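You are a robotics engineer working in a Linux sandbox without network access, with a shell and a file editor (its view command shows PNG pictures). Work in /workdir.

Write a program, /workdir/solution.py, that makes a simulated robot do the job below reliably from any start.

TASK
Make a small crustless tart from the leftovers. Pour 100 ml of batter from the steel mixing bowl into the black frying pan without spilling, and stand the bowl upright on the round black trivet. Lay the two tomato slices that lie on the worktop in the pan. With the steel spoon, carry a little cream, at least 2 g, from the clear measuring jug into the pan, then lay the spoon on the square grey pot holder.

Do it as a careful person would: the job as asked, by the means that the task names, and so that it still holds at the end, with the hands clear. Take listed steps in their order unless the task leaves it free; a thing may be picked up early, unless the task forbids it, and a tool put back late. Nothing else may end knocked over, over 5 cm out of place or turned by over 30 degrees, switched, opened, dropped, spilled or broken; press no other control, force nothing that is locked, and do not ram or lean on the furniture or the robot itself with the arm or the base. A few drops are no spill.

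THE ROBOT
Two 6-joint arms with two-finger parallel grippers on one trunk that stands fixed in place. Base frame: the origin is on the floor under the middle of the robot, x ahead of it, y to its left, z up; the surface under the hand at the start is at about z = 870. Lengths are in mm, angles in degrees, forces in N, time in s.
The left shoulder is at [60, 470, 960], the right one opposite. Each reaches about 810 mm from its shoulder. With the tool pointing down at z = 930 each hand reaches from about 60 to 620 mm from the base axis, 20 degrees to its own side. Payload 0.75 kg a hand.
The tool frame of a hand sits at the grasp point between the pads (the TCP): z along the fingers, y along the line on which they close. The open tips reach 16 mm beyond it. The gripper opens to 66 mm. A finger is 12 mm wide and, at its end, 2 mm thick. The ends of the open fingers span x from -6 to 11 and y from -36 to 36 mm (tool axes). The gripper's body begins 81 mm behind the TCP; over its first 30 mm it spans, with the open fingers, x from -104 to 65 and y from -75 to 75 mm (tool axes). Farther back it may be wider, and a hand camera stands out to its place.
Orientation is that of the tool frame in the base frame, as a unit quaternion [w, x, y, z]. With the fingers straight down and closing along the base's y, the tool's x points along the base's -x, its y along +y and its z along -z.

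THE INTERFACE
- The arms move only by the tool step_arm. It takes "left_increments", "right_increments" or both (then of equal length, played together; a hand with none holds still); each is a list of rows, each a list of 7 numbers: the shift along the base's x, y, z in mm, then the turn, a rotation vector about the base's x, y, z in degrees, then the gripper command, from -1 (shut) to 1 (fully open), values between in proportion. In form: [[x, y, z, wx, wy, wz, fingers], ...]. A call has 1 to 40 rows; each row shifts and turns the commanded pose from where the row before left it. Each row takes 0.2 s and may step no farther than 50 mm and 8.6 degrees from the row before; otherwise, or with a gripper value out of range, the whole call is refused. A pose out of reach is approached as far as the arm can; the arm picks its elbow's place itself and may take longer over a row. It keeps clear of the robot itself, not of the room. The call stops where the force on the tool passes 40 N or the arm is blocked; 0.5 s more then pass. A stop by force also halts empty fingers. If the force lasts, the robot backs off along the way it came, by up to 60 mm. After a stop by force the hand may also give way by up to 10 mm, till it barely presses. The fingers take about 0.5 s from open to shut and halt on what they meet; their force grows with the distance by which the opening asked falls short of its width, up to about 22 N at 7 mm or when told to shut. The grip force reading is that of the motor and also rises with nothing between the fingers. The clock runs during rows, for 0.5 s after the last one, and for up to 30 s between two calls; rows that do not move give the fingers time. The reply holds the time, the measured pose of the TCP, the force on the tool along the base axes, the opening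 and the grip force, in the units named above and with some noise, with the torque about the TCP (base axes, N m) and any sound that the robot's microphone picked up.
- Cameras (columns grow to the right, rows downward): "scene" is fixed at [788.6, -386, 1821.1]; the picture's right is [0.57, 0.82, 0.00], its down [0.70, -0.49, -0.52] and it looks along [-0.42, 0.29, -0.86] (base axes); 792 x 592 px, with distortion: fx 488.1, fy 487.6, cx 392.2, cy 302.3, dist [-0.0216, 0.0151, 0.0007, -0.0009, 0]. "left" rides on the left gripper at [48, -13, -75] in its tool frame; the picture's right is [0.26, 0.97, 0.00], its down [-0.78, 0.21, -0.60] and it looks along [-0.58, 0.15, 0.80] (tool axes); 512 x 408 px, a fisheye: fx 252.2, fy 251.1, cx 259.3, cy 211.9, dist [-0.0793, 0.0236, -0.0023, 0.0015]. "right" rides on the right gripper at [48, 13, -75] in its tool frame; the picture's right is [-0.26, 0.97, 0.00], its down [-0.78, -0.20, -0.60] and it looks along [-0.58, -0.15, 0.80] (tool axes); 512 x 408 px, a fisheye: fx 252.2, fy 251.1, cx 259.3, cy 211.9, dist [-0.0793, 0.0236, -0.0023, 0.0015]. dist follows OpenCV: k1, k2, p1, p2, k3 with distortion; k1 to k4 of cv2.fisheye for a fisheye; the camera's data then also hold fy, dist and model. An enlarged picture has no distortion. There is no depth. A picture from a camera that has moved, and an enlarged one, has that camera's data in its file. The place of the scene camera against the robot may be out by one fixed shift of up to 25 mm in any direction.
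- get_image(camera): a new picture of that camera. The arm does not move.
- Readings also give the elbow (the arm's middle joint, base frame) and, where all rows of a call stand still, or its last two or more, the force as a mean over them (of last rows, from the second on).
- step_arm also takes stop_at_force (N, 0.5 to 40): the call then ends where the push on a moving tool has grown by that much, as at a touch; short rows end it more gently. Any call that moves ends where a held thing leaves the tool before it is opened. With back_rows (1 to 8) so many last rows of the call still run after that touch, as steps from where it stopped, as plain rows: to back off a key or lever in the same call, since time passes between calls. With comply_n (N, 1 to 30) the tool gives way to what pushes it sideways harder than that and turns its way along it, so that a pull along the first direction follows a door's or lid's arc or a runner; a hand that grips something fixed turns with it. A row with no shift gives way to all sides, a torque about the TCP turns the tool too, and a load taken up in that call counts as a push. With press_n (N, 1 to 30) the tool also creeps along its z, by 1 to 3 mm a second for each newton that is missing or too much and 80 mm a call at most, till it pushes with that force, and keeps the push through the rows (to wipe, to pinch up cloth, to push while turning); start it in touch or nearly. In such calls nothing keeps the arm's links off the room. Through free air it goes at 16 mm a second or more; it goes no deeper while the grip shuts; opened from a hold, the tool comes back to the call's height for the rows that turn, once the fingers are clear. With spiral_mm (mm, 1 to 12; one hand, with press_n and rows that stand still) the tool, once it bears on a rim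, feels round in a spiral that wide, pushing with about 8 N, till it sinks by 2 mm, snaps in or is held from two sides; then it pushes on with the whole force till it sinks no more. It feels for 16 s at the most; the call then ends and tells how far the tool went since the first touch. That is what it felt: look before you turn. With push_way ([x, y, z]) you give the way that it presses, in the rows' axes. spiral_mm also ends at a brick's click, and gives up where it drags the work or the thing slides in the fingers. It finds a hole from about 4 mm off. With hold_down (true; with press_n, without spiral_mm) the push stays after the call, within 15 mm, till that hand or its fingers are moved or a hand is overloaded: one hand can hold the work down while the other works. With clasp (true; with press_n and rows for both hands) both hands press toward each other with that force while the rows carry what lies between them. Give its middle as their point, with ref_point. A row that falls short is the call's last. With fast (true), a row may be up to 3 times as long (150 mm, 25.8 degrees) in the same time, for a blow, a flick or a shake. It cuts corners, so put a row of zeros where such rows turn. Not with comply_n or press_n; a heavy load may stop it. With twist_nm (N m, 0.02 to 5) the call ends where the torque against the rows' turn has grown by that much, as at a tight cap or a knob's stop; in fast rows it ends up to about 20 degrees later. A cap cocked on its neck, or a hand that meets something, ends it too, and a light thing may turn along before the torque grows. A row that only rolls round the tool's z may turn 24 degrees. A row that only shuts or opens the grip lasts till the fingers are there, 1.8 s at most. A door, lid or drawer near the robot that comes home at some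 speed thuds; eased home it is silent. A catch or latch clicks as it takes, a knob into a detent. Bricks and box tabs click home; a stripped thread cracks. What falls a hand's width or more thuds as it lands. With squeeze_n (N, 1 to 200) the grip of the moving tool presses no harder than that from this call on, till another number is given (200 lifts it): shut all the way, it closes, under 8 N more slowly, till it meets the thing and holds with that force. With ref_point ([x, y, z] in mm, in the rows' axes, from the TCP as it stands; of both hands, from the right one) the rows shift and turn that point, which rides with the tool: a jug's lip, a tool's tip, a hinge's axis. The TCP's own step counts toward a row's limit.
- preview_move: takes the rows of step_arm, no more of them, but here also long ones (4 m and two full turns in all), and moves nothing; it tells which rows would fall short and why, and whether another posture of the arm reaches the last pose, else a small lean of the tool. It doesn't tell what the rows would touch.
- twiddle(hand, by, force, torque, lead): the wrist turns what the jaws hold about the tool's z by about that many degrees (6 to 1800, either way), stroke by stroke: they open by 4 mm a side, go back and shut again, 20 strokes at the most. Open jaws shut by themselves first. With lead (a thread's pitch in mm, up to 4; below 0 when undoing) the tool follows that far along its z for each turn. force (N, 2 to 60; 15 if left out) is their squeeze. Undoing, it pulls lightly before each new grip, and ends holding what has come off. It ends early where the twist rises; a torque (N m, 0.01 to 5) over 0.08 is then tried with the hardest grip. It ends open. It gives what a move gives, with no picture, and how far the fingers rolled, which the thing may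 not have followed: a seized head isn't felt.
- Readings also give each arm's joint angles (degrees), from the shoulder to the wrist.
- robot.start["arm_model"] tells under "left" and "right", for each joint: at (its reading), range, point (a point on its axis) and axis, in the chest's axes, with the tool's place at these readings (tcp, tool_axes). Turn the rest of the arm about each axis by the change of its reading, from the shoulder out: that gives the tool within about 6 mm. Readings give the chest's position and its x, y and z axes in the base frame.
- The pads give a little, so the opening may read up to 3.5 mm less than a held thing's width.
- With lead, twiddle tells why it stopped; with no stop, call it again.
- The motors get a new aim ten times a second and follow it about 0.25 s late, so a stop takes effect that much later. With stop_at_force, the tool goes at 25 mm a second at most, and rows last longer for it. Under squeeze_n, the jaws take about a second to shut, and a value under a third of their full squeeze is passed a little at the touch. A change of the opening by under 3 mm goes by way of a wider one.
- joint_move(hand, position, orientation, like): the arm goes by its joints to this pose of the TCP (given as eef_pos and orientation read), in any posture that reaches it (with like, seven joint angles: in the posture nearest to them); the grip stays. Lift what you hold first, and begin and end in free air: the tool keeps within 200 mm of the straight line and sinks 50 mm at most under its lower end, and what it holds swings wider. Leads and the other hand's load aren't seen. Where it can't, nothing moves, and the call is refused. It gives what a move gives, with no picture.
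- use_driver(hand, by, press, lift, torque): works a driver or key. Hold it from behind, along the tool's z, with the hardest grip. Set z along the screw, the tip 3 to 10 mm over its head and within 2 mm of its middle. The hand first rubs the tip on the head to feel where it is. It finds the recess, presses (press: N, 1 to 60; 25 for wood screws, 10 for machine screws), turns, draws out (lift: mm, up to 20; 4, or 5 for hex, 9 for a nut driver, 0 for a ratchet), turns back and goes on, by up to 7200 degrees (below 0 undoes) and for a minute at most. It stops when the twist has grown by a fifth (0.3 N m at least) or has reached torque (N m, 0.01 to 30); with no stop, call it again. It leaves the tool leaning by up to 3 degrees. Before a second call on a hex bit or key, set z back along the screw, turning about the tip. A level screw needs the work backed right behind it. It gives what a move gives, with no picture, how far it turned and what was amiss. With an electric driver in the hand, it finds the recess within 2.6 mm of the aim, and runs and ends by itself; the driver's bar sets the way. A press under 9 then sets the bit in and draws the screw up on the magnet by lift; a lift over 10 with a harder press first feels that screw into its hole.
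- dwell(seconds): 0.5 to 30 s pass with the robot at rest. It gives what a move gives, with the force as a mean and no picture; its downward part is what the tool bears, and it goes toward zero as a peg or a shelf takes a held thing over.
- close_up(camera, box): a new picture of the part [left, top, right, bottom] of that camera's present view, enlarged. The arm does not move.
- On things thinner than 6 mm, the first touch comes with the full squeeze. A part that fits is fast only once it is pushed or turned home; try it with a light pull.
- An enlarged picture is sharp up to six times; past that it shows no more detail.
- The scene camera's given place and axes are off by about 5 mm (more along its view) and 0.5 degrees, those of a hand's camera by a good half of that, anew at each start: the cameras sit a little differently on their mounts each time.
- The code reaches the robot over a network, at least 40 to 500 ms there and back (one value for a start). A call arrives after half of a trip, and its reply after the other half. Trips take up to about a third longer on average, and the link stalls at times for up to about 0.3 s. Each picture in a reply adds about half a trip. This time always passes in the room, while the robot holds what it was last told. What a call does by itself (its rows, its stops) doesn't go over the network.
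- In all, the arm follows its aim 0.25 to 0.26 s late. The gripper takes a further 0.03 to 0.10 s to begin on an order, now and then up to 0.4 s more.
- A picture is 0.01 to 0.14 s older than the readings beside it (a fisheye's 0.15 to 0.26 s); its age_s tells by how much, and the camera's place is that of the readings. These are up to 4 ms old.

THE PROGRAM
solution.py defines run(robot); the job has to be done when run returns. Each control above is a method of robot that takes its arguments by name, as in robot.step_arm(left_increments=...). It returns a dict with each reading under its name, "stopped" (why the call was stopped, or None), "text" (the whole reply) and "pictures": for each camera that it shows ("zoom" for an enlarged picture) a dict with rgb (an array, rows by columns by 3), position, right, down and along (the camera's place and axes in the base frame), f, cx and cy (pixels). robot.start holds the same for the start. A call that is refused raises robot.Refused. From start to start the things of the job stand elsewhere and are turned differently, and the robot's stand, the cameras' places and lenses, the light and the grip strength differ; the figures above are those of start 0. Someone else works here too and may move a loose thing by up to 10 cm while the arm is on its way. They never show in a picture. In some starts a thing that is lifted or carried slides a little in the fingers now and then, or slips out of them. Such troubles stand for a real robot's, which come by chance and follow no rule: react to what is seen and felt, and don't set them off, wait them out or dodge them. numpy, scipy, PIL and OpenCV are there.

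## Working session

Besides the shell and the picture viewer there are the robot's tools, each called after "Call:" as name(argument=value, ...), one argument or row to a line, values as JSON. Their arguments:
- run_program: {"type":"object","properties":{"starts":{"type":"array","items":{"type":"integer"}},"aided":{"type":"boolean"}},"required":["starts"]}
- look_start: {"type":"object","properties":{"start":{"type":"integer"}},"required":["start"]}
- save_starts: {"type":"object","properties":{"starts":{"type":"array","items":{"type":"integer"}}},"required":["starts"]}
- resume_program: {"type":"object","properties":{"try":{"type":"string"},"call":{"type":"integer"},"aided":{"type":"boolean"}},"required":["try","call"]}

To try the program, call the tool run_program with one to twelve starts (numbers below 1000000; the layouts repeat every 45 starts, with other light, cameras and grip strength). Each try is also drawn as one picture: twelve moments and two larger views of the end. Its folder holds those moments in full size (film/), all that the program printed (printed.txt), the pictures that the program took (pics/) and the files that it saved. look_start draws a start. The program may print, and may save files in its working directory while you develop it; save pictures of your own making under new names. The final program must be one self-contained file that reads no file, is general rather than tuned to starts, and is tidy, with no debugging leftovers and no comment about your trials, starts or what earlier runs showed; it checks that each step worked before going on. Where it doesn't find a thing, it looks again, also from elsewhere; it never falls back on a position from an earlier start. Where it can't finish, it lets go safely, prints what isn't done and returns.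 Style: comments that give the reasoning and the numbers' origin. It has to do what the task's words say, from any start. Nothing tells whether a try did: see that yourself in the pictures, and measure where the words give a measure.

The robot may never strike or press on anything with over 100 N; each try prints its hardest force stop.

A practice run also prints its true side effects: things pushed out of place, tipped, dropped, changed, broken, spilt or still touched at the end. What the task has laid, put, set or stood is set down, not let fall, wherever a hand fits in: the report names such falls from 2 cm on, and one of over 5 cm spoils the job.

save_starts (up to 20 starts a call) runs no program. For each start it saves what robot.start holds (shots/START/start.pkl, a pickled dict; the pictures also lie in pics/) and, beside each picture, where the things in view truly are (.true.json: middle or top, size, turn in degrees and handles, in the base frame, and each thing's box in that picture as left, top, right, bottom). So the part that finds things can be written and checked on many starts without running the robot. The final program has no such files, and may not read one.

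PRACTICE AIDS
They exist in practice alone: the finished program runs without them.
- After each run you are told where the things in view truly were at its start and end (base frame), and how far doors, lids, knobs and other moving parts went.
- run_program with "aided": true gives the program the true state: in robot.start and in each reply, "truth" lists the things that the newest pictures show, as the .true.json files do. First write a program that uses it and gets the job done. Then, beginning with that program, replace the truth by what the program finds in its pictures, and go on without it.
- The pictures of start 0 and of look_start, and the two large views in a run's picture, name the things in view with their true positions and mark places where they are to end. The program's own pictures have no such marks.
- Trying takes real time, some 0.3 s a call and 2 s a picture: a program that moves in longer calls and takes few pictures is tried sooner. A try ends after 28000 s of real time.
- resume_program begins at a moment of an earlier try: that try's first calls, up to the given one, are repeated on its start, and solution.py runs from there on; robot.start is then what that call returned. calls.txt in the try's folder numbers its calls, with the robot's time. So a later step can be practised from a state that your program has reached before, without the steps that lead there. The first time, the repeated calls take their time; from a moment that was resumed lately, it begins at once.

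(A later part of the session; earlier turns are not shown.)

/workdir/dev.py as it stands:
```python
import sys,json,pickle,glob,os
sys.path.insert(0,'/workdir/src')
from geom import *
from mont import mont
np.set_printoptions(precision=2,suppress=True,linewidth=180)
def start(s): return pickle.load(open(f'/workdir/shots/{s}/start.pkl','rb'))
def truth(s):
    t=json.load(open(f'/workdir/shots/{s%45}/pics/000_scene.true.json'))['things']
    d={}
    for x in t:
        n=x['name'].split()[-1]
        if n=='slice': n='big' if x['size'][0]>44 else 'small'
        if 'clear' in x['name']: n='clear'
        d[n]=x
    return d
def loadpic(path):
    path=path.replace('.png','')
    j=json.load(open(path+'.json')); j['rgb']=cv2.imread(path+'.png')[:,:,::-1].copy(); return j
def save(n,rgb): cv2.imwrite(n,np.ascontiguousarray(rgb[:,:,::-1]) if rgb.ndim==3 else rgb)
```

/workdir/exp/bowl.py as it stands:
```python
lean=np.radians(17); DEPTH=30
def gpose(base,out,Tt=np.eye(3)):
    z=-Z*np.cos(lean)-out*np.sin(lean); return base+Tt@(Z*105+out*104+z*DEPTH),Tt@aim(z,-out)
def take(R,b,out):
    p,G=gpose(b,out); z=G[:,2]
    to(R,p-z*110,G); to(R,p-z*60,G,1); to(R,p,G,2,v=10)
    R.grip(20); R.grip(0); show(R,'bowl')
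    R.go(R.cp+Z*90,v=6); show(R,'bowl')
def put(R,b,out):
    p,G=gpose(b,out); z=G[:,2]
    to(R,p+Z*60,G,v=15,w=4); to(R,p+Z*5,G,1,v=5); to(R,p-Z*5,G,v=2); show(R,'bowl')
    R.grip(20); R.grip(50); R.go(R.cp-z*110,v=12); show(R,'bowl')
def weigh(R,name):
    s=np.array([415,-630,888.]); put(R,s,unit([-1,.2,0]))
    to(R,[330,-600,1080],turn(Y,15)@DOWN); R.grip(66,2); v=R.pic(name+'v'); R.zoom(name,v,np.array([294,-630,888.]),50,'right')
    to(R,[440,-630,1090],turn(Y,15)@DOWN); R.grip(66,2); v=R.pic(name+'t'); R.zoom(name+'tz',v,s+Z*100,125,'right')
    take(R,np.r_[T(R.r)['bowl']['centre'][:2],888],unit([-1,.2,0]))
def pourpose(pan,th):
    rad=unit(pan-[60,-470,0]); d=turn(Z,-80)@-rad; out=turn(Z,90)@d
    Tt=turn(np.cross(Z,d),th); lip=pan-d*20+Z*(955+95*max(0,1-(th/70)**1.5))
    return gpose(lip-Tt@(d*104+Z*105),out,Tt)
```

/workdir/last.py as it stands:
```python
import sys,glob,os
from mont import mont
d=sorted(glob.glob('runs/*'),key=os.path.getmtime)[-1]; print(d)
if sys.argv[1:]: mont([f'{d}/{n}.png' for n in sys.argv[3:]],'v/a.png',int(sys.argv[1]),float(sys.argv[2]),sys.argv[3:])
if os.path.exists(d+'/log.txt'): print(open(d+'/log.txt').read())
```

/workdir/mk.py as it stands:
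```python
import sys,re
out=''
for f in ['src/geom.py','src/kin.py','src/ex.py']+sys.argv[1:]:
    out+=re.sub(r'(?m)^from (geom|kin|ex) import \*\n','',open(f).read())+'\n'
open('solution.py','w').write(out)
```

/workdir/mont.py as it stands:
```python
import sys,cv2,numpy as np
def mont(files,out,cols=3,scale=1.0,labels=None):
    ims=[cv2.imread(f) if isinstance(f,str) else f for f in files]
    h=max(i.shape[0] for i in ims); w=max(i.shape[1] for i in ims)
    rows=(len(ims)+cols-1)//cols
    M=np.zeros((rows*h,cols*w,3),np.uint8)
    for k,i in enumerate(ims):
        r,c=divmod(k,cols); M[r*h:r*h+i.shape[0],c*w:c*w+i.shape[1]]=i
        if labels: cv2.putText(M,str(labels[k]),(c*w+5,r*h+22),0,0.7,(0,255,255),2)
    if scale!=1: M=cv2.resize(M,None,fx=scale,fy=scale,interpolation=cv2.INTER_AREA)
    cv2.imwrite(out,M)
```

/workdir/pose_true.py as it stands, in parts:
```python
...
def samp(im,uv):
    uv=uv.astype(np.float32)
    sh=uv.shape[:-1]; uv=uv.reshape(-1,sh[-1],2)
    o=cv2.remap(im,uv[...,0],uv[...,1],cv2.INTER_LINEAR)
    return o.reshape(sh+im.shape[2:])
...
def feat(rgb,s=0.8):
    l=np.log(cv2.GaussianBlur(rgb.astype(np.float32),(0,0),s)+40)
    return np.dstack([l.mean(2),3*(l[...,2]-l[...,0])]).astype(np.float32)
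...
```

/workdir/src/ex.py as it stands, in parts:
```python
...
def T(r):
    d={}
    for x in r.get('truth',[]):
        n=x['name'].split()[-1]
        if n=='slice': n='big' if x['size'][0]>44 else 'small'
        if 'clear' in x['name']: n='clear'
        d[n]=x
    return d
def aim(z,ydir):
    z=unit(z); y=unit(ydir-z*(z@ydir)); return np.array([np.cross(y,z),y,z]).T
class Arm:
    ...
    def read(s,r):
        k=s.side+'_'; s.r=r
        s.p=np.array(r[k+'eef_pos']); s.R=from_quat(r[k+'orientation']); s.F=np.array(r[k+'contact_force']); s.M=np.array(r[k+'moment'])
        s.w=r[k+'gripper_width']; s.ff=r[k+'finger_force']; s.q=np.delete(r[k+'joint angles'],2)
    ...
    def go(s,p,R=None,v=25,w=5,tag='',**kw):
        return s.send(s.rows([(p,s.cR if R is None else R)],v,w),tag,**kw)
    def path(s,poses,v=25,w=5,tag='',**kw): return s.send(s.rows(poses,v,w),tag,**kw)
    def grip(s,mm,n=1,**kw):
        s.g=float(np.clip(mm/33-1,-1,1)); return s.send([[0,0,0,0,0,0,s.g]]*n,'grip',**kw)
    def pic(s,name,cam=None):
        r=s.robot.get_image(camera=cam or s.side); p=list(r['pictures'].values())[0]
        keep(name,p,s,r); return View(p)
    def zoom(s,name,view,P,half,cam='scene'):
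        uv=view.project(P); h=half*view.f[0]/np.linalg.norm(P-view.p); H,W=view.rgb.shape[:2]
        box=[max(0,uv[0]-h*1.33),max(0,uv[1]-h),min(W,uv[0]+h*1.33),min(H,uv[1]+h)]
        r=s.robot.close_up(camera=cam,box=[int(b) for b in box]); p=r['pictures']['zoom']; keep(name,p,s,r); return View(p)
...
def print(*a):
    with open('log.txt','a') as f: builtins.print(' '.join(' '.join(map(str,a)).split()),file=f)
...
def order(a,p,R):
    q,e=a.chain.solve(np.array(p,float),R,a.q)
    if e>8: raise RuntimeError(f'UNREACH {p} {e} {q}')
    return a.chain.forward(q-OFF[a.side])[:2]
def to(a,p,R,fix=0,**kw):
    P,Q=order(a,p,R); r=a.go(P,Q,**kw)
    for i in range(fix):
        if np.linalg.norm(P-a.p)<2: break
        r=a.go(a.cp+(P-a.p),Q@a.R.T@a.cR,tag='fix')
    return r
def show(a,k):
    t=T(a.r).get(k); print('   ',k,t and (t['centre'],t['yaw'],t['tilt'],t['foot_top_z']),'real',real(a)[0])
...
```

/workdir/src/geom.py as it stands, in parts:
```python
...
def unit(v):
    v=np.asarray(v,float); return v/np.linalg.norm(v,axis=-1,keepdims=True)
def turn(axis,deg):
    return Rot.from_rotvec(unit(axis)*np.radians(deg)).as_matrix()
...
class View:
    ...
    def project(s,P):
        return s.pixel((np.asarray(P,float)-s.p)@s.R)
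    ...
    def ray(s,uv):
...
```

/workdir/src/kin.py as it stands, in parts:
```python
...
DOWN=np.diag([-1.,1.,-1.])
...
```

```bash
cd /workdir; python3 last.py 4 0.6 w0 w1 s1 r1 l45 l53 l59 l62 s2 s3 r3 s4 | grep -v -e fix -e grip -e '^r t=' | cut -c1-170 | tail -52
```

```text
runs/008_start30
l t=3.8 p [ 330.7 160.2 1125.5] err [ 0.7 0.2 -4.5] [ 0.6 1.5 -0.6] F [ 9.9 -11.9 7.7] w 65.9 0.0 q [ 46. -13. 99. 8. 57. -11.]
bowl ([339.0, -318.0, 923.0], 76.0, 0, [870.0, 976.0]) real [ 270. -386.6 944.2]
bowl ([333.0, -315.0, 997.0], 77.0, 3, [937.0, 1057.0]) real [ 267.9 -384.2 1022.7]
bowl ([416.0, -639.0, 940.0], 19.0, 0, [888.0, 993.0]) real [ 320.3 -612.5 963.2]
bowl ([416.0, -639.0, 940.0], 19.0, 0, [888.0, 993.0]) real [ 288. -605.2 1059.2]
bowl ([417.0, -642.0, 941.0], 18.0, 1, [886.0, 996.0]) real [ 322.3 -619.5 961.6]
bowl ([418.0, -637.0, 1009.0], 19.0, 4, [948.0, 1071.0]) real [ 323.4 -617. 1034.3]
bowl ([587.0, -104.0, 987.0], 84.0, 2, [929.0, 1044.0]) real [ 536.8 -184.5 1012.2]
r 20 t=70.3 p [ 542.8 -184.7 1010.2] err [ 0.9 -2.1 -30.5] [-2.6 2.5 0.4] F [24.1 17.4 1.8] w 10.7 33.0 q [ 37. 29. 61. -18. 72. 68.]
bowl ([596.0, -105.0, 986.0], 83.0, 18, [887.0, 1084.0]) real [ 542.3 -182.7 1013.7]
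r 35 t=75.9 p [ 539.3 -176.5 1022.9] err [ 1.7 -0. -31.1] [-2.7 2.6 0.4] F [19.8 17.7 0.3] w 10.7 33.3 q [ 42. 26. 70. -36. 65. 76.]
bowl ([593.0, -101.0, 995.0], 82.0, 33, [868.0, 1121.0]) real [ 537.9 -177.7 1021.8]
r 45 t=80.9 p [ 531.4 -169.4 1028.5] err [ 0.4 0. -30.5] [-3. 2.6 0.8] F [16.9 18.1 -2.4] w 10.6 32.8 q [ 46. 24. 76. -49. 63. 85.]
bowl ([586.0, -97.0, 998.0], 80.0, 43, [856.0, 1139.0]) real [ 530.1 -173.2 1024.1]
r 50 t=85.2 p [ 527.8 -165. 1030.4] err [ 1.1 -0. -29.8] [-3.5 2.6 0.9] F [14.8 18.2 -4.6] w 10.7 33.2 q [ 48. 24. 78. -56. 62. 89.]
bowl ([583.0, -94.0, 998.0], 79.0, 48, [850.0, 1146.0]) real [ 526.7 -170.5 1024.5]
r 53 t=89.8 p [ 524.4 -161.1 1032.5] err [ 0.7 1. -27.9] [-3.1 2.2 1. ] F [14.4 15.1 -4.4] w 10.7 32.9 q [ 50. 24. 80. -60. 62. 93.]
bowl ([581.0, -92.0, 1001.0], 78.0, 51, [850.0, 1151.0]) real [ 523.3 -167.7 1025.6]
r 56 t=94.1 p [ 521.7 -158.4 1038. ] err [ 1.3 0.6 -22.3] [-2.9 1.9 0.8] F [10.8 11.8 -2.7] w 10.7 33.3 q [ 51. 23. 81. -65. 62. 96.]
bowl ([578.0, -90.0, 1005.0], 76.0, 54, [851.0, 1158.0]) real [ 520.6 -166. 1029.6]
r 59 t=98.6 p [ 517. -154.7 1038.5] err [ 0. 1.1 -21.3] [-2.6 1.9 1. ] F [ 9. 10.8 -3.2] w 10.7 33.1 q [ 52. 23. 83. -68. 63. 99.]
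bowl ([575.0, -89.0, 1007.0], 75.0, 57, [851.0, 1162.0]) real [ 516.6 -164.1 1030.2]
r 62 t=102.9 p [ 513.9 -152.2 1041.3] err [ 0.7 0.2 -17.5] [-2.4 1.5 1.2] F [ 8.9 9.9 -2.7] w 10.6 32.9 q [ 53. 23. 85. -73. 63. 102.]
bowl ([572.0, -87.0, 1010.0], 74.0, 60, [853.0, 1166.0]) real [ 513.8 -162.1 1031.9]
bowl ([583.0, -98.0, 991.0], 85.0, 2, [934.0, 1048.0]) real [ 535.5 -180.7 1013.9]
bowl ([416.0, -634.0, 942.0], 18.0, 2, [884.0, 999.0]) real [ 320.3 -613.3 961.9]
bowl ([416.0, -633.0, 940.0], 18.0, 0, [888.0, 993.0]) real [ 291.1 -603. 1057.3]
bowl ([418.0, -635.0, 941.0], 17.0, 1, [886.0, 996.0]) real [ 321.9 -613.1 961.1]
bowl ([420.0, -629.0, 1014.0], 19.0, 2, [957.0, 1071.0]) real [ 323.6 -610.4 1036.4]
```

View /workdir/v/a.png

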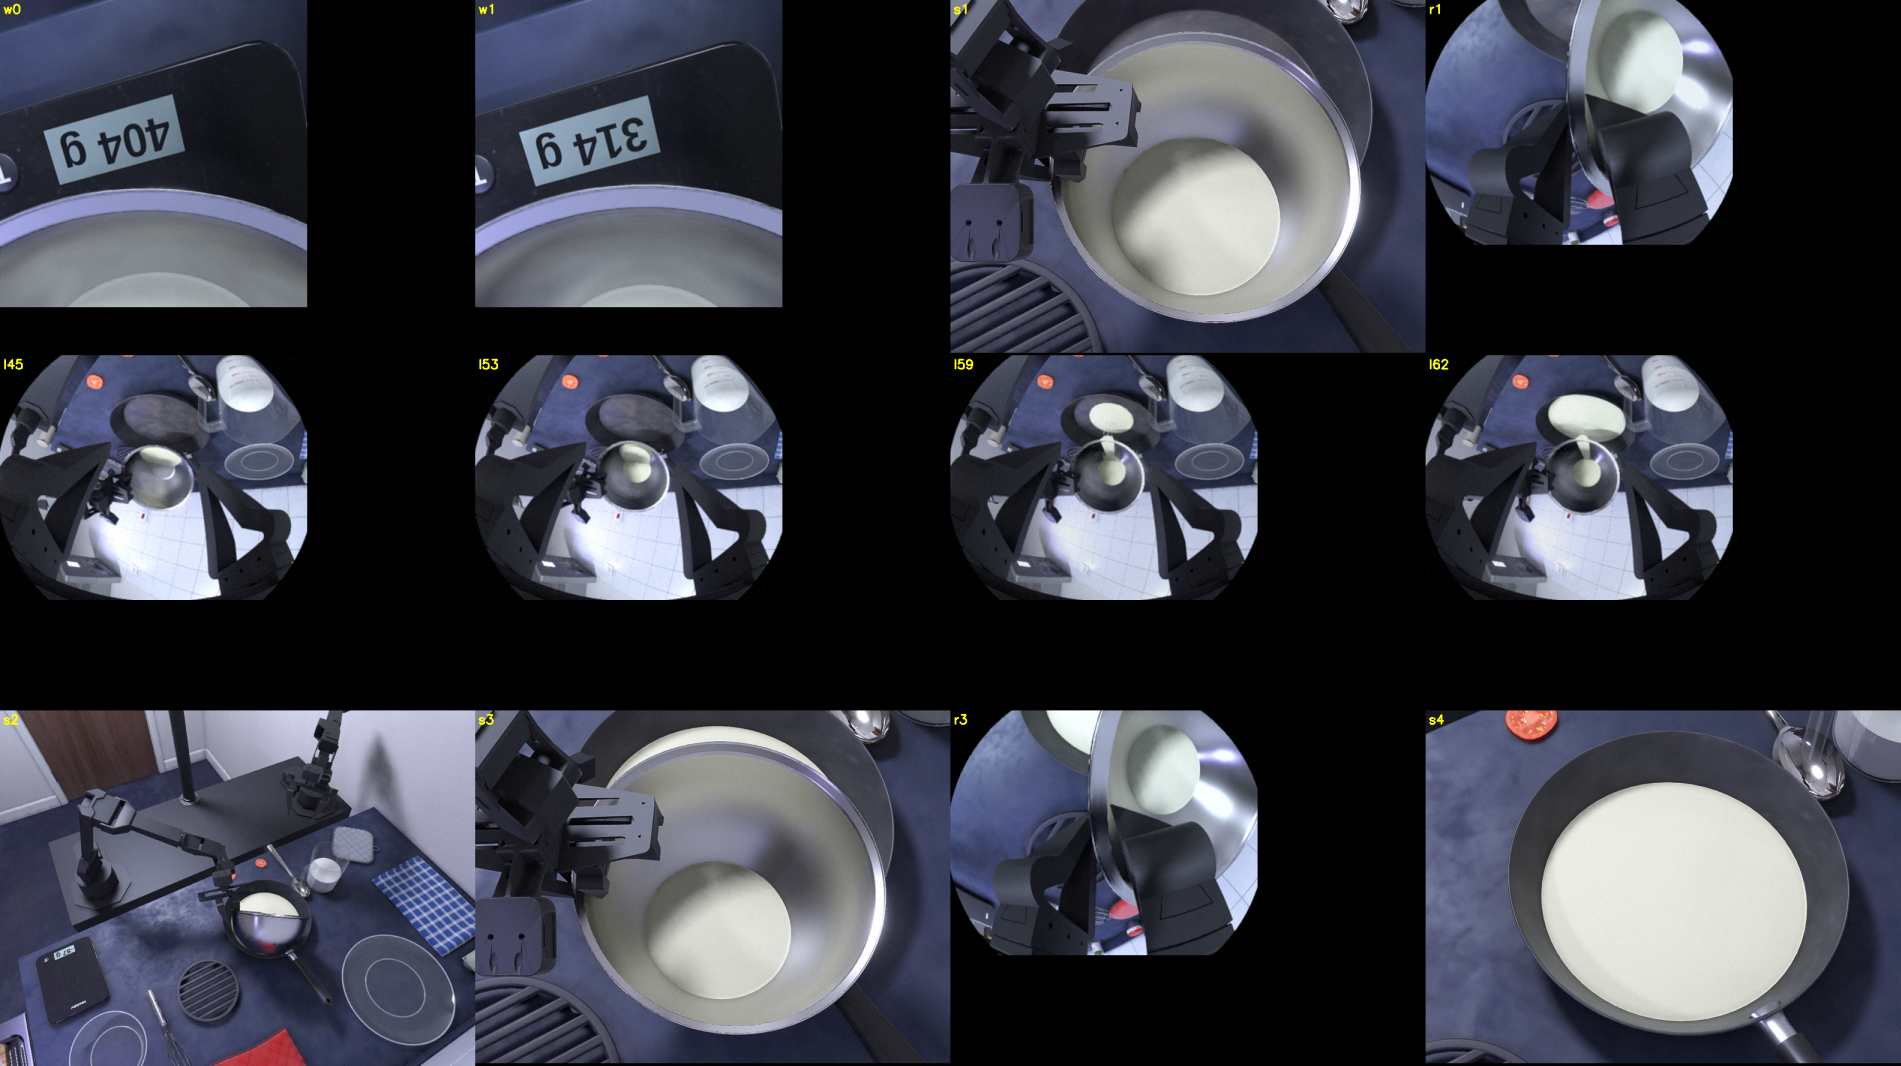

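```bash
cd /workdir && python3 - <<'E'
s=open('/workdir/exp/bowl.py').read()
s=s.replace("def weigh(R,name):","def weigh(R,name,sc):")
s=s.replace("    to(R,[440,-630,1090],turn(Y,15)@DOWN); R.grip(66,2); v=R.pic(name+'t'); R.zoom(name+'tz',v,s+Z*100,125,'right')\n","    R.zoom(name+'s',sc,s+Z*80,125)\n")
s=s.replace("955+95*","975+100*")
open('/workdir/exp/bowl.py','w').write(s)
E
cat > exp/e4.py <<'E'
def run(robot):
    L,R=Arm(robot,'left'),Arm(robot,'right')
    t=T(robot.start); b=np.r_[t['bowl']['centre'][:2],870]; sc=View(robot.start['pictures']['scene'])
    pan=np.r_[t['pan']['centre'][:2],0]-X*88
    R.zoom('s0',sc,b+Z*80,130)
    L.go([300,300,1130],DOWN)
    take(R,b,unit([-1,-1,0]))
    weigh(R,'w0',sc)
    for k,(th,hold) in enumerate(((58,10),(60,10),(62,10),(64,10),(66,10),(70,10),(95,20)),1):
        R.go(R.cp+Z*30)
        to(R,*pourpose(pan,0),v=15,w=4)
        R.path([order(R,*pourpose(pan,a)) for a in np.linspace(0,50,8)[1:]],w=4)
        R.path([order(R,*pourpose(pan,a)) for a in np.linspace(50,th,6)[1:]],w=1,tag=th)
        R.read(robot.dwell(seconds=hold)); show(R,'bowl'); print('q',R.q)
        R.path([order(R,*pourpose(pan,a)) for a in np.linspace(th,0,10)[1:]],w=4); R.grip(0,5); show(R,'bowl')
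        R.zoom(f'h{k}',sc,np.array(T(R.r)['bowl']['centre'])+Z*30,130); R.pic(f'r{k}')
        weigh(R,f'w{k}',sc); R.zoom(f'p{k}',sc,pan+Z*890,150)
E
python3 mk.py exp/bowl.py exp/e4.py
```

```text
(no output)
```

Call:
run_program(
  starts=[30],
  aided=true,
)

```text
start 30: the program ran to its end; ended at 601 s after 241 calls; force stops 0; side effects: mixing bowl is still touched; picture: runs/009_start30/film.png
truly, at the start (base frame, mm): steel mixing bowl middle [338.0, -319.0, 922.0], turned 76.0 degrees; frying pan middle [578.0, -30.0, 913.0], turned 0.0 degrees; trivet middle [600.0, -290.0, 879.0], turned -90.0 degrees; tomato slice middle [269.0, -51.0, 873.0], turned -28.0 degrees; tomato slice middle [273.0, 80.0, 873.0], turned 45.0 degrees; steel spoon middle [344.0, 146.0, 881.0], turned -1.0 degrees; measuring jug middle [440.0, 216.0, 942.0], turned -90.0 degrees; pot holder middle [370.0, 448.0, 876.0], turned -41.0 degrees
truly, at the end (base frame, mm): steel mixing bowl middle [425.0, -638.0, 1016.0], turned 17.0 degrees; frying pan middle [578.0, -30.0, 913.0], turned 0.0 degrees; trivet middle [600.0, -290.0, 879.0], turned -90.0 degrees; tomato slice middle [269.0, -51.0, 873.0], turned -28.0 degrees; tomato slice middle [273.0, 80.0, 873.0], turned 45.0 degrees; steel spoon middle [344.0, 146.0, 881.0], turned -1.0 degrees; measuring jug middle [440.0, 216.0, 942.0], turned -90.0 degrees; pot holder middle [370.0, 448.0, 876.0], turned -41.0 degrees; kitchen scale middle [380.0, -630.0, 879.0], turned -90.0 degrees; clear plastic bowl middle [635.0, -575.0, 906.0], turned -90.0 degrees; top worktop drawer middle [468.0, -497.0, 746.0], slid to 0.0 (shut 0.0, open 475.0); whisk middle [655.0, -435.0, 897.0], turned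 2.0 degrees
truly, parts that move: kitchen scale tare button slides from 0 (shut) to 2 (open) mm: -0 at the start, -0 to -0 on the way, -0 at the end; top worktop drawer slides from 0 (shut) to 475 (open) mm: 0 at the start, 0 to 0 on the way, 0 at the end; second worktop drawer slides from 0 (shut) to 475 (open) mm: 0 at the start, 0 to 0 on the way, 0 at the end; oven timer dial turns from 0 (shut) to 300 (open) degrees: 0 at the start, 0 to 0 on the way, 0 at the end
```

```bash
cd /workdir; python3 last.py 8 0.3 w0 w1 w2 w3 w4 w5 w6 w7 w0s w1s w2s w3s w4s w5s w6s w7s s0 p1 p2 p3 p4 p5 p6 p7| grep -A2 -e '^r [0-9]' | cut -c1-170 | tail -52
```

```text
r 58 t=69.3 p [ 519.6 -156.5 1056.3] err [ 1.7 1.2 -24.9] [-3.1 2.6 0.9] F [14.8 18.7 -3.3] w 11.0 32.8 q [ 51. 23. 80. -65. 64. 93.]
bowl ([575.0, -88.0, 1025.0], 77.0, 55, [871.0, 1180.0]) real [ 518.6 -164.2 1049.7]
q [ 51.4 22.4 79.9 -64.9 64.4 93.3]
--
r 60 t=143.7 p [ 518.2 -154.8 1061.5] err [ 2.7 0.7 -19. ] [-2.7 1.8 1.1] F [13.7 15.2 -3. ] w 11.5 32.1 q [ 52. 22. 81. -68. 64. 96.]
bowl ([572.0, -85.0, 1030.0], 76.0, 58, [875.0, 1186.0]) real [ 517.9 -163.4 1054.2]
q [ 52.1 22.2 80.9 -68.3 64.6 95.8]
--
r 62 t=218.2 p [ 516.8 -155.8 1064.9] err [ 3.8 -2.5 -14.7] [-2.5 1.7 0.7] F [12.1 13. -1.6] w 11.2 32.8 q [ 52. 22. 82. -70. 65. 97.]
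bowl ([573.0, -89.0, 1034.0], 74.0, 60, [877.0, 1190.0]) real [ 516.6 -165.4 1056.3]
q [ 52.5 22. 81.8 -70.5 65.1 97.3]
--
r 64 t=292.6 p [ 514.7 -155.4 1068.5] err [ 4.3 -4.5 -10.1] [-2.4 1.3 0.6] F [10.4 12. -2.4] w 11.5 33.6 q [ 53. 22. 83. -74. 65. 99.]
bowl ([571.0, -88.0, 1036.0], 74.0, 63, [879.0, 1193.0]) real [ 514.7 -165.6 1059.2]
q [ 53.1 21.7 83.1 -73.6 65.5 99.3]
--
r 66 t=368.2 p [ 512.8 -155.6 1070.7] err [ 5.1 -7.1 -6.6] [-1.8 1.2 0.4] F [ 8.6 9.2 -1.7] w 11.4 32.8 q [ 54. 22. 84. -76. 66. 101.]
bowl ([572.0, -90.0, 1038.0], 73.0, 64, [881.0, 1196.0]) real [ 513.2 -166.6 1060.1]
q [ 53.5 21.6 84.2 -76. 65.9 101.4]
--
r 70 t=445.5 p [ 505.5 -154. 1077.2] err [ 3.4 -10.4 3. ] [-1.5 0.2 0.2] F [5.7 6.3 1.7] w 11.4 33.0 q [ 55. 21. 86. -82. 68. 106.]
bowl ([565.0, -89.0, 1045.0], 70.0, 69, [887.0, 1203.0]) real [ 506.7 -165.8 1064.5]
q [ 55. 21.4 86.7 -81.8 67.6 105.5]
--
r 95 t=528.9 p [ 463.4 -127. 1106.3] err [ 3.5 -14.2 12.6] [-0.9 0. 0.2] F [2.6 1.8 4.1] w 11.5 32.8 q [ 62. 25. 93. -106. 82. 116.]
bowl ([533.0, -71.0, 1073.0], 57.0, 94, [920.0, 1226.0]) real [ 471.2 -145.2 1089.6]
q [ 61.5 24.9 93.1 -106.1 82.6 116.3]
```

View /workdir/v/a.png

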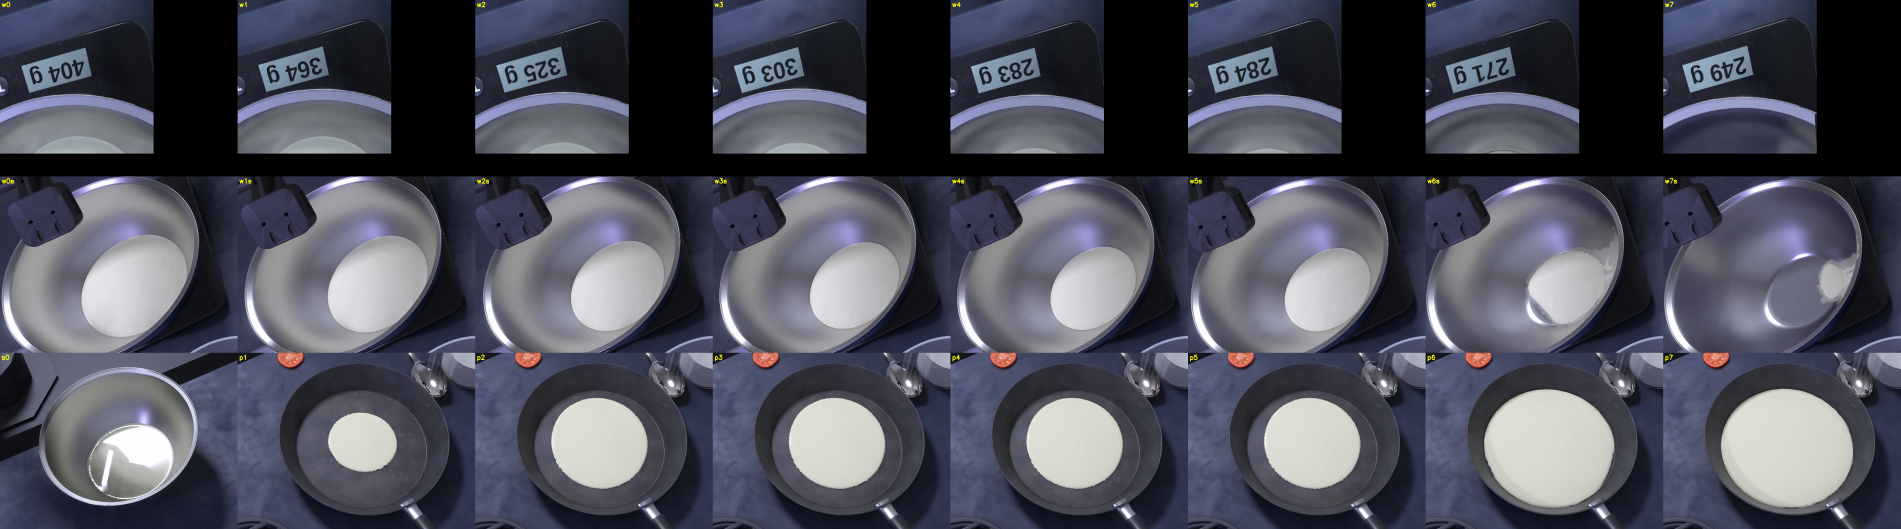

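```bash
cd /workdir && ls -ld --time-style=full-iso runs/005*/c00.png runs/005*/sc.png runs/009*/w0.png runs/009*/w7.png | cut -c24-; cat > pool1.py <<'E'
from pose_true import *
def circ(c,n,r,N=240,da=0):
    a=np.arange(N)*2*np.pi/N+da; u=unit(np.cross(Y,n)); w=np.cross(n,u)
    return c+r*(np.cos(a)[:,None]*u+np.sin(a)[:,None]*w)
def edg(v,lg,c,n,r,rng,pol=0):
    uv=v.project(circ(c,n,r)); nn=unit(v.project(circ(c,n,r,da=0.01))-uv)[:,::-1]*[1,-1]
    nn*=np.sign(((v.project(circ(c,n,r+1))-uv)*nn).sum(1))[:,None]
    o=np.arange(-rng-1,rng+1.01,0.25); U=uv[:,None]+nn[:,None]*o[None,:,None]
    s=samp(lg,U); d=s[:,8:]-s[:,:-8]
    g=np.linalg.norm(d,axis=2) if pol==0 else pol*d[...,0]
    i=g.argmax(1); good=(i>0)&(i<g.shape[1]-1)&(g.max(1)>0.03)&(s[...,0].min(1)>1)
    return U[np.arange(len(uv)),i+4][good]
def res(v,uv,c,n,r):
    d=v.ray(uv); P=v.p+d*(((c-v.p)@n)/(d@n))[:,None]; return np.linalg.norm(P-c,axis=1)-r
ims=[]
for f in ['008_start30/s0','009_start30/s0']+[f'009_start30/w{k}s' for k in range(6)]+['008_start30/s1','008_start30/s3']+[f'009_start30/h{k}' for k in range(1,6)]:
    j=loadpic('runs/'+f); v=View(j); lg=feat(v.rgb,1.0); c=np.array(j['truth']['bowl']['centre'])+[0,8,52]
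    x=np.r_[c,0,0]
    held='h' in f[12:] or f[-2:] in('s1','s3')
    for rng in (30,15,6,3):
        n=unit([x[3],x[4],1]); e=edg(v,lg,x[:3],n,110,rng,-1)
        o=least_squares(lambda x:np.r_[res(v,e,x[:3],unit([x[3],x[4],1]),110),x[3:]*(10 if held else 1e4)],x,loss='cauchy',f_scale=rng/10); x=o.x
    n=unit([x[3],x[4],1])
    best=[]
    for dep in np.arange(80,104,1.):
        rr=np.arange(46,72,0.25); U=np.stack([v.project(circ(x[:3]-n*dep,Z,r)) for r in rr],1); s=samp(lg,U)
        g=np.minimum(np.linalg.norm(s[:,4:]-s[:,:-4],axis=2),0.1).sum(0); best.append((g.max(),dep,rr[g.argmax()+2]))
    _,dep,r=max(best); y=np.array([dep,r,0.]); side=unit(np.cross(Z,c-v.p))
    C=lambda y:x[:3]-n*y[0]+side*y[2]
    for rng in (5,3,2):
        e2=edg(v,lg,C(y),Z,y[1],rng); o2=least_squares(lambda y:res(v,e2,C(y),Z,y[1]),y,loss='cauchy',f_scale=0.3); y=o2.x
    print(f,(x[:3]-c).round(1),np.degrees(x[3:]),np.median(np.abs(o.fun)).round(2),y,len(e2),np.median(np.abs(o2.fun)).round(2))
E
python3 pool1.py
```

```text
t 327482 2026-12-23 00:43:29.220642517 +0000 runs/005_start0/c00.png
t 645719 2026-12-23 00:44:46.812645790 +0000 runs/005_start0/sc.png
t 311002 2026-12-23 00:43:28.976642507 +0000 runs/005_start12/c00.png
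t 705831 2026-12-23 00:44:52.272646020 +0000 runs/005_start12/sc.png
t 310488 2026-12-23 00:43:31.548642615 +0000 runs/005_start30/c00.png
t 717515 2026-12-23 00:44:54.288646105 +0000 runs/005_start30/sc.png
t 327898 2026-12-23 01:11:32.520713516 +0000 runs/009_start30/w0.png
t 330967 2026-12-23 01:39:51.824785190 +0000 runs/009_start30/w7.png
008_start30/s0 [ 8.9 -3.5 14.6] [0. 0.] 0.3 [83.73 63.67 -0.13] 205 0.22
009_start30/s0 [ 8.9 -3.5 14.6] [0. 0.] 0.3 [83.73 63.67 -0.13] 205 0.22
009_start30/w0s [ 7.8 -2.7 15.2] [ 0. -0.] 0.09 [84.91 64.48  0.22] 211 0.07
009_start30/w1s [ 8.8 -2.9 15.2] [ 0. -0.] 0.07 [87.85 61.3   0.09] 213 0.08
009_start30/w2s [ 8.1 -3.2 15.1] [ 0. -0.] 0.09 [91.57 57.33  0.19] 235 0.08
009_start30/w3s [ 8.2 -2.6 15.1] [ 0. -0.] 0.08 [93.61 55.05  0.16] 225 0.09
009_start30/w4s [ 8.6 -2.9 15.1] [ 0. -0.] 0.09 [95.88 52.77  0.25] 240 0.08
009_start30/w5s [ 8.3 -2.9 15.2] [ 0. -0.] 0.09 [95.79 52.77  0.29] 240 0.09
008_start30/s1 [11.2 -3.2 12.3] [2.4  1.32] 0.17 [87.89 64.85 -3.41] 236 0.11
008_start30/s3 [ 16.6 -13.3  22.1] [ 35.62 -41.72] 0.29 [90.85 69.85  0.67] 25 0.33
009_start30/h1 [11.3 -4.9 12.3] [ 2.41 -0.8 ] 0.11 [95.35 61.77 -1.11] 219 0.11
009_start30/h2 [ 9.5 -5.7 12.1] [ 0.41 -1.43] 0.12 [95.27 57.59  0.83] 233 0.12
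009_start30/h3 [ 9.6 -5.  11.8] [ 0.94 -0.95] 0.14 [97.63 55.22 -0.04] 236 0.12
009_start30/h4 [ 9.  -6.1 12.1] [-0.11 -2.01] 0.13 [99.47 53.08  1.43] 239 0.1
009_start30/h5 [ 9.5 -4.5 11.4] [ 0.83 -0.92] 0.15 [99.47 53.09  0.03] 236 0.11
```

```bash
cd /workdir
cat > exp/e5.py <<'E'
def run(robot):
    L,R=Arm(robot,'left'),Arm(robot,'right')
    t=T(robot.start); sc=View(robot.start['pictures']['scene'])
    pan=np.r_[t['pan']['centre'][:2],0]-X*88
    R.go([300,-300,1130],DOWN)
    for k,(p,yaw,pitch) in enumerate([((380,100,1100),0,-10),((380,100,1100),-50,-10),((380,150,1100),-100,0),((330,100,1020),0,0),((430,100,1090),0,-25)]):
        L.go(p,turn(Y,pitch)@turn(Z,yaw)@DOWN,v=35,w=8); L.grip(66); v=L.pic(f'c{k}')
    L.go([300,300,1130],DOWN,v=35,w=8)
    for n,sq,off in (('big',6,X*35),('small',200,-X*35)):
        c=np.r_[t[n]['centre'][:2],870]; rad=unit((c-[60,-470,0])*[1,1,0]); side=np.cross(Z,rad)
        G=aim(-Z,side)
        to(R,c+Z*120,G,v=35,w=8); to(R,c+Z*40,G,1); R.pic(n+'0')
        to(R,c+Z*22,G,1,v=5)
        for i in range(6): R.go(R.cp-Z*3); show(R,n)
        R.pic(n+'1')
        R.grip(0,1,squeeze_n=sq); show(R,n); R.pic(n+'2')
        R.go(R.cp+Z*110,v=12); show(R,n); R.pic(n+'3')
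        p=pan+turn(Z,-45)@off-rad*30; rad=unit((p-[60,-470,0])*[1,1,0]); side=np.cross(Z,rad); G=turn(side,-20)@aim(-Z,side)
        to(R,p+Z*970,G); to(R,p+Z*900,G,2,v=8); show(R,n); R.pic(n+'4')
        R.grip(60); show(R,n); R.go(R.cp+Z*110,v=12); R.pic(n+'5'); show(R,n)
    R.zoom('p',sc,pan+Z*890,150)
E
python3 mk.py exp/e5.py
```

```text
(no output)
```

Call:
run_program(
  starts=[30],
  aided=true,
)

```text
start 30: the program crashed; ended at 56 s after 42 calls; force stops 0; side effects: none; picture: runs/010_start30/film.png
truly, at the start (base frame, mm): steel mixing bowl middle [338.0, -319.0, 922.0], turned 76.0 degrees; frying pan middle [578.0, -30.0, 913.0], turned 0.0 degrees; trivet middle [600.0, -290.0, 879.0], turned -90.0 degrees; tomato slice middle [269.0, -51.0, 873.0], turned -28.0 degrees; tomato slice middle [273.0, 80.0, 873.0], turned 45.0 degrees; steel spoon middle [344.0, 146.0, 881.0], turned -1.0 degrees; measuring jug middle [440.0, 216.0, 942.0], turned -90.0 degrees; pot holder middle [370.0, 448.0, 876.0], turned -41.0 degrees
truly, at the end (base frame, mm): steel mixing bowl middle [338.0, -319.0, 922.0], turned 76.0 degrees; frying pan middle [578.0, -30.0, 913.0], turned 0.0 degrees; trivet middle [600.0, -290.0, 879.0], turned -90.0 degrees; tomato slice middle [273.0, 80.0, 873.0], turned 45.0 degrees; steel spoon middle [344.0, 146.0, 881.0], turned -1.0 degrees; measuring jug middle [440.0, 216.0, 942.0], turned -90.0 degrees; pot holder middle [370.0, 448.0, 876.0], turned -41.0 degrees; whisk middle [655.0, -435.0, 897.0], turned 2.0 degrees; oven glove middle [872.0, -299.0, 884.0], turned -90.0 degrees
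truly, parts that move: right base cupboard door turns from 0 (shut) to 108 (open) degrees: 0 at the start, 0 to 0 on the way, 0 at the end
Traceback (most recent call last):
  File "solution.py", line 167, in run
    to(R,c+Z*120,G,v=35,w=8); to(R,c+Z*40,G,1); R.pic(n+'0')
    ~~^^^^^^^^^^^^^^^^^^^^^^
  File "solution.py", line 147, in to
    P,Q=order(a,p,R); r=a.go(P,Q,**kw)
        ~~~~~^^^^^^^
  File "solution.py", line 144, in order
    if e>8: raise RuntimeError(f'UNREACH {p} {e} {q}')
            ^^^^^^^^^^^^^^^^^^^^^^^^^^^^^^^^^^^^^^^^^^
RuntimeError: UNREACH [273.  80. 990.] 180.34226430511853 [ 68.8  70.   13.   -0.  126.   -0.1]
```

```bash
cd /workdir; python3 last.py 5 0.7 c0 c1 c3 big0 big1 big3 big4 small2 small3 small5 | grep -v -e '^l' | sed 's/ q \[.*\]//' | cut -c1-150 | tail -70
```

```text
runs/010_start30[ WARN:0@0.037] global loadsave.cpp:275 findDecoder imread_('runs/010_start30/small2.png'): can't open/read file: check file path/integrity
[ WARN:0@0.037] global loadsave.cpp:275 findDecoder imread_('runs/010_start30/small3.png'): can't open/read file: check file path/integrity
[ WARN:0@0.037] global loadsave.cpp:275 findDecoder imread_('runs/010_start30/small5.png'): can't open/read file: check file path/integrity
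Traceback (most recent call last):
  File "/workdir/last.py", line 4, in <module>
    if sys.argv[1:]: mont([f'{d}/{n}.png' for n in sys.argv[3:]],'v/a.png',int(sys.argv[1]),float(sys.argv[2]),sys.argv[3:])
                     ~~~~^^^^^^^^^^^^^^^^^^^^^^^^^^^^^^^^^^^^^^^^^^^^^^^^^^^^^^^^^^^^^^^^^^^^^^^^^^^^^^^^^^^^^^^^^^^^^^^^^^^
  File "/workdir/mont.py", line 4, in mont
    h=max(i.shape[0] for i in ims); w=max(i.shape[1] for i in ims)
  File "/workdir/mont.py", line 4, in <genexpr>
    h=max(i.shape[0] for i in ims); w=max(i.shape[1] for i in ims)
          ^^^^^^^
AttributeError: 'NoneType' object has no attribute 'shape'
```

View /workdir/v/a.png

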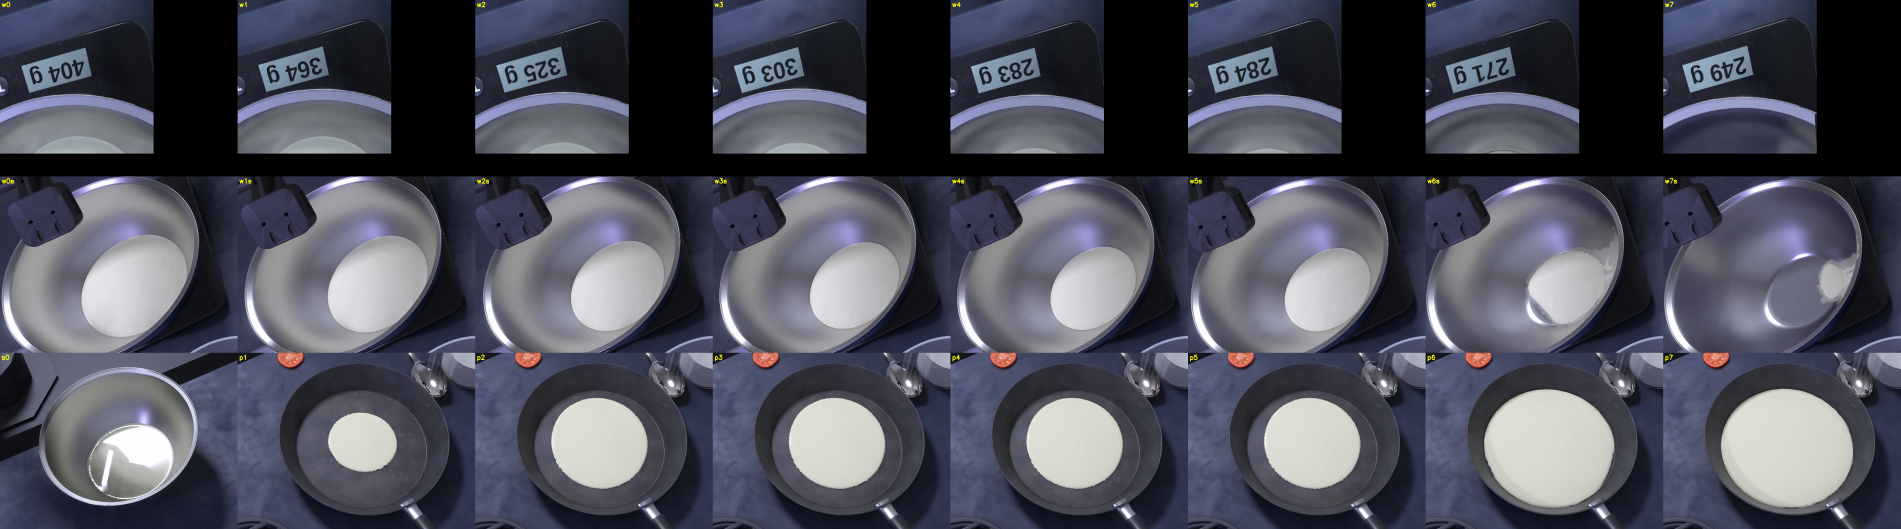

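```bash
cd /workdir && sed -i "s|^if sys.argv\[1:\]: .*|N=[n for n in sys.argv[3:] if os.path.exists(f'{d}/{n}.png')]\nif N: mont([f'{d}/{n}.png' for n in N],'v/a.png',int(sys.argv[1]),float(sys.argv[2]),N)|" last.py; python3 last.py 4 0.8 c0 c1 c3 big0 big1 big3 big4 big5 | grep -v -e '^l' | sed 's/ q \[.*\]//' | cut -c1-150 | tail -36
```

```text
runs/010_start30
r t=2.3 p [ 300.3 -299.3 1130.6] err [0.3 0.7 0.6] [-0.2 0.9 0. ] F [10.4 8. 9.6] w 65.9 0.1
r t=24.1 p [270.6 -61.8 989.4] err [-2.1 -6.4 3.5] [-0. 1.1 -0.4] F [ -7. -15.3 -4.5] w 65.9 0.0
r t=25.6 p [269.9 -57.6 912.1] err [-2. -2.1 6.4] [ 0.5 0.8 -0.2] F [1.5 2.2 5.7] w 65.9 0.0
r fix t=26.5 p [271.8 -56.1 903.4] err [-2.1 -2.7 4.2] [ 0.7 1.1 -0.1] F [-0.4 -2.3 4.3] w 65.9 0.0
r t=28.2 p [269.6 -57.5 893.5] err [-2. -2. 5.9] [ 0.6 0.5 -0.1] F [0.6 2.8 6.1] w 65.9 0.0
r fix t=29.1 p [270.8 -58.8 884.7] err [-2.7 -5.3 3. ] [0.1 1.1 0. ] F [ -4.8 -10.6 2.5] w 65.9 0.1
r t=30.0 p [270.9 -58.7 884.7] err [-2.6 -5.2 6. ] [0.1 1. 0. ] F [ -7.9 -13.9 7. ] w 65.9 0.0
big ([269.0, -51.0, 873.0], -28.0, 0, [870.0, 875.0]) real [268.3 -54.1 889.1]
r t=30.9 p [271.2 -58.3 884.7] err [-2.3 -4.8 9. ] [ 0.2 0.9 -0.4] F [-3.6 -5.4 13.5] w 65.8 0.1
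big ([269.0, -51.0, 873.0], -28.0, 0, [870.0, 875.0]) real [268.6 -53.7 889.1]
r t=31.8 p [271.2 -58.3 884.6] err [-2.3 -4.8 11.9] [ 0.4 0.7 -0.8] F [-0.2 2.5 19.6] w 65.8 0.1
big ([269.0, -51.0, 873.0], -28.0, 0, [870.0, 875.0]) real [268.6 -53.7 889. ]
r t=32.7 p [271.2 -58.2 884.6] err [-2.3 -4.7 14.9] [ 0.4 0.6 -0.8] F [-1.1 1.7 22.9] w 65.8 0.0
big ([269.0, -51.0, 873.0], -28.0, 0, [870.0, 875.0]) real [268.6 -53.7 889. ]
r t=33.6 p [271.4 -58. 884.6] err [-2.1 -4.5 17.9] [ 0.6 0.4 -1. ] F [-2.2 -2.4 26.1] w 65.8 0.0
big ([269.0, -51.0, 873.0], -28.0, 0, [870.0, 875.0]) real [268.8 -53.5 889. ]
r t=34.5 p [271.5 -57.9 884.6] err [-2. -4.4 20.9] [ 0.8 0.3 -1.3] F [-4.1 -3.8 30.8] w 65.8 0.1
big ([269.0, -51.0, 873.0], -28.0, 0, [870.0, 875.0]) real [269. -53.4 889. ]
r grip t=40.6 p [273.8 -58.3 884.6] err [ 0.3 -4.8 20.9] [ 1. 0.3 -1.4] F [-3.7 -6.2 29.3] w 59.5 5.9
big ([269.0, -51.0, 873.0], -28.0, 0, [870.0, 875.0]) real [271.3 -53.8 889. ]
r t=43.6 p [271.4 -57.3 956.6] err [ -2.1 -3.8 -17.1] [-1.8 1.9 -0.2] F [ 0.4 -0.6 -8.1] w 28.3 0.1
big ([268.0, -51.0, 873.0], -28.0, 0, [870.0, 875.0]) real [267.8 -52.6 960.7]
r t=46.7 p [493.7 -88.2 961.8] err [-6.3 -4.2 -0.8] [-0.2 1.5 0.4] F [-16.3 -12.8 -3. ] w 0.0 16.5
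r t=49.2 p [496. -85.1 896.7] err [-2.5 -2. 4.3] [0.5 0.8 0.3] F [2.2 1.4 5.5] w 0.0 16.7
r fix t=50.1 p [497.2 -85.9 889.3] err [-3.9 -4.7 1.2] [0.3 1.4 0.5] F [-8.5 -8.9 2.3] w 0.0 16.4
r fix t=51.2 p [497.7 -83.3 889.4] err [-4.7 -4.9 -1.8] [-0. 1.4 0.3] F [-8.7 -7.7 1.3] w 0.0 16.7
big ([268.0, -51.0, 873.0], -28.0, 0, [870.0, 875.0]) real [500.5 -81.8 896.9]
r grip t=52.8 p [498.8 -82.6 889.9] err [-3.6 -4.2 -1.3] [0.1 0.9 0.3] F [-13.4 -12.1 -1.2] w 60.5 0.1
big ([268.0, -51.0, 873.0], -28.0, 0, [870.0, 875.0]) real [501.6 -81.2 897.4]
r t=55.5 p [500.5 -80.9 975.5] err [ -1.9 -2.5 -25.7] [-1.5 2.5 0.1] F [-0.2 0.3 -8.3] w 60.5 0.0
big ([268.0, -51.0, 873.0], -28.0, 0, [870.0, 875.0]) real [501.6 -77.9 982.8]
```

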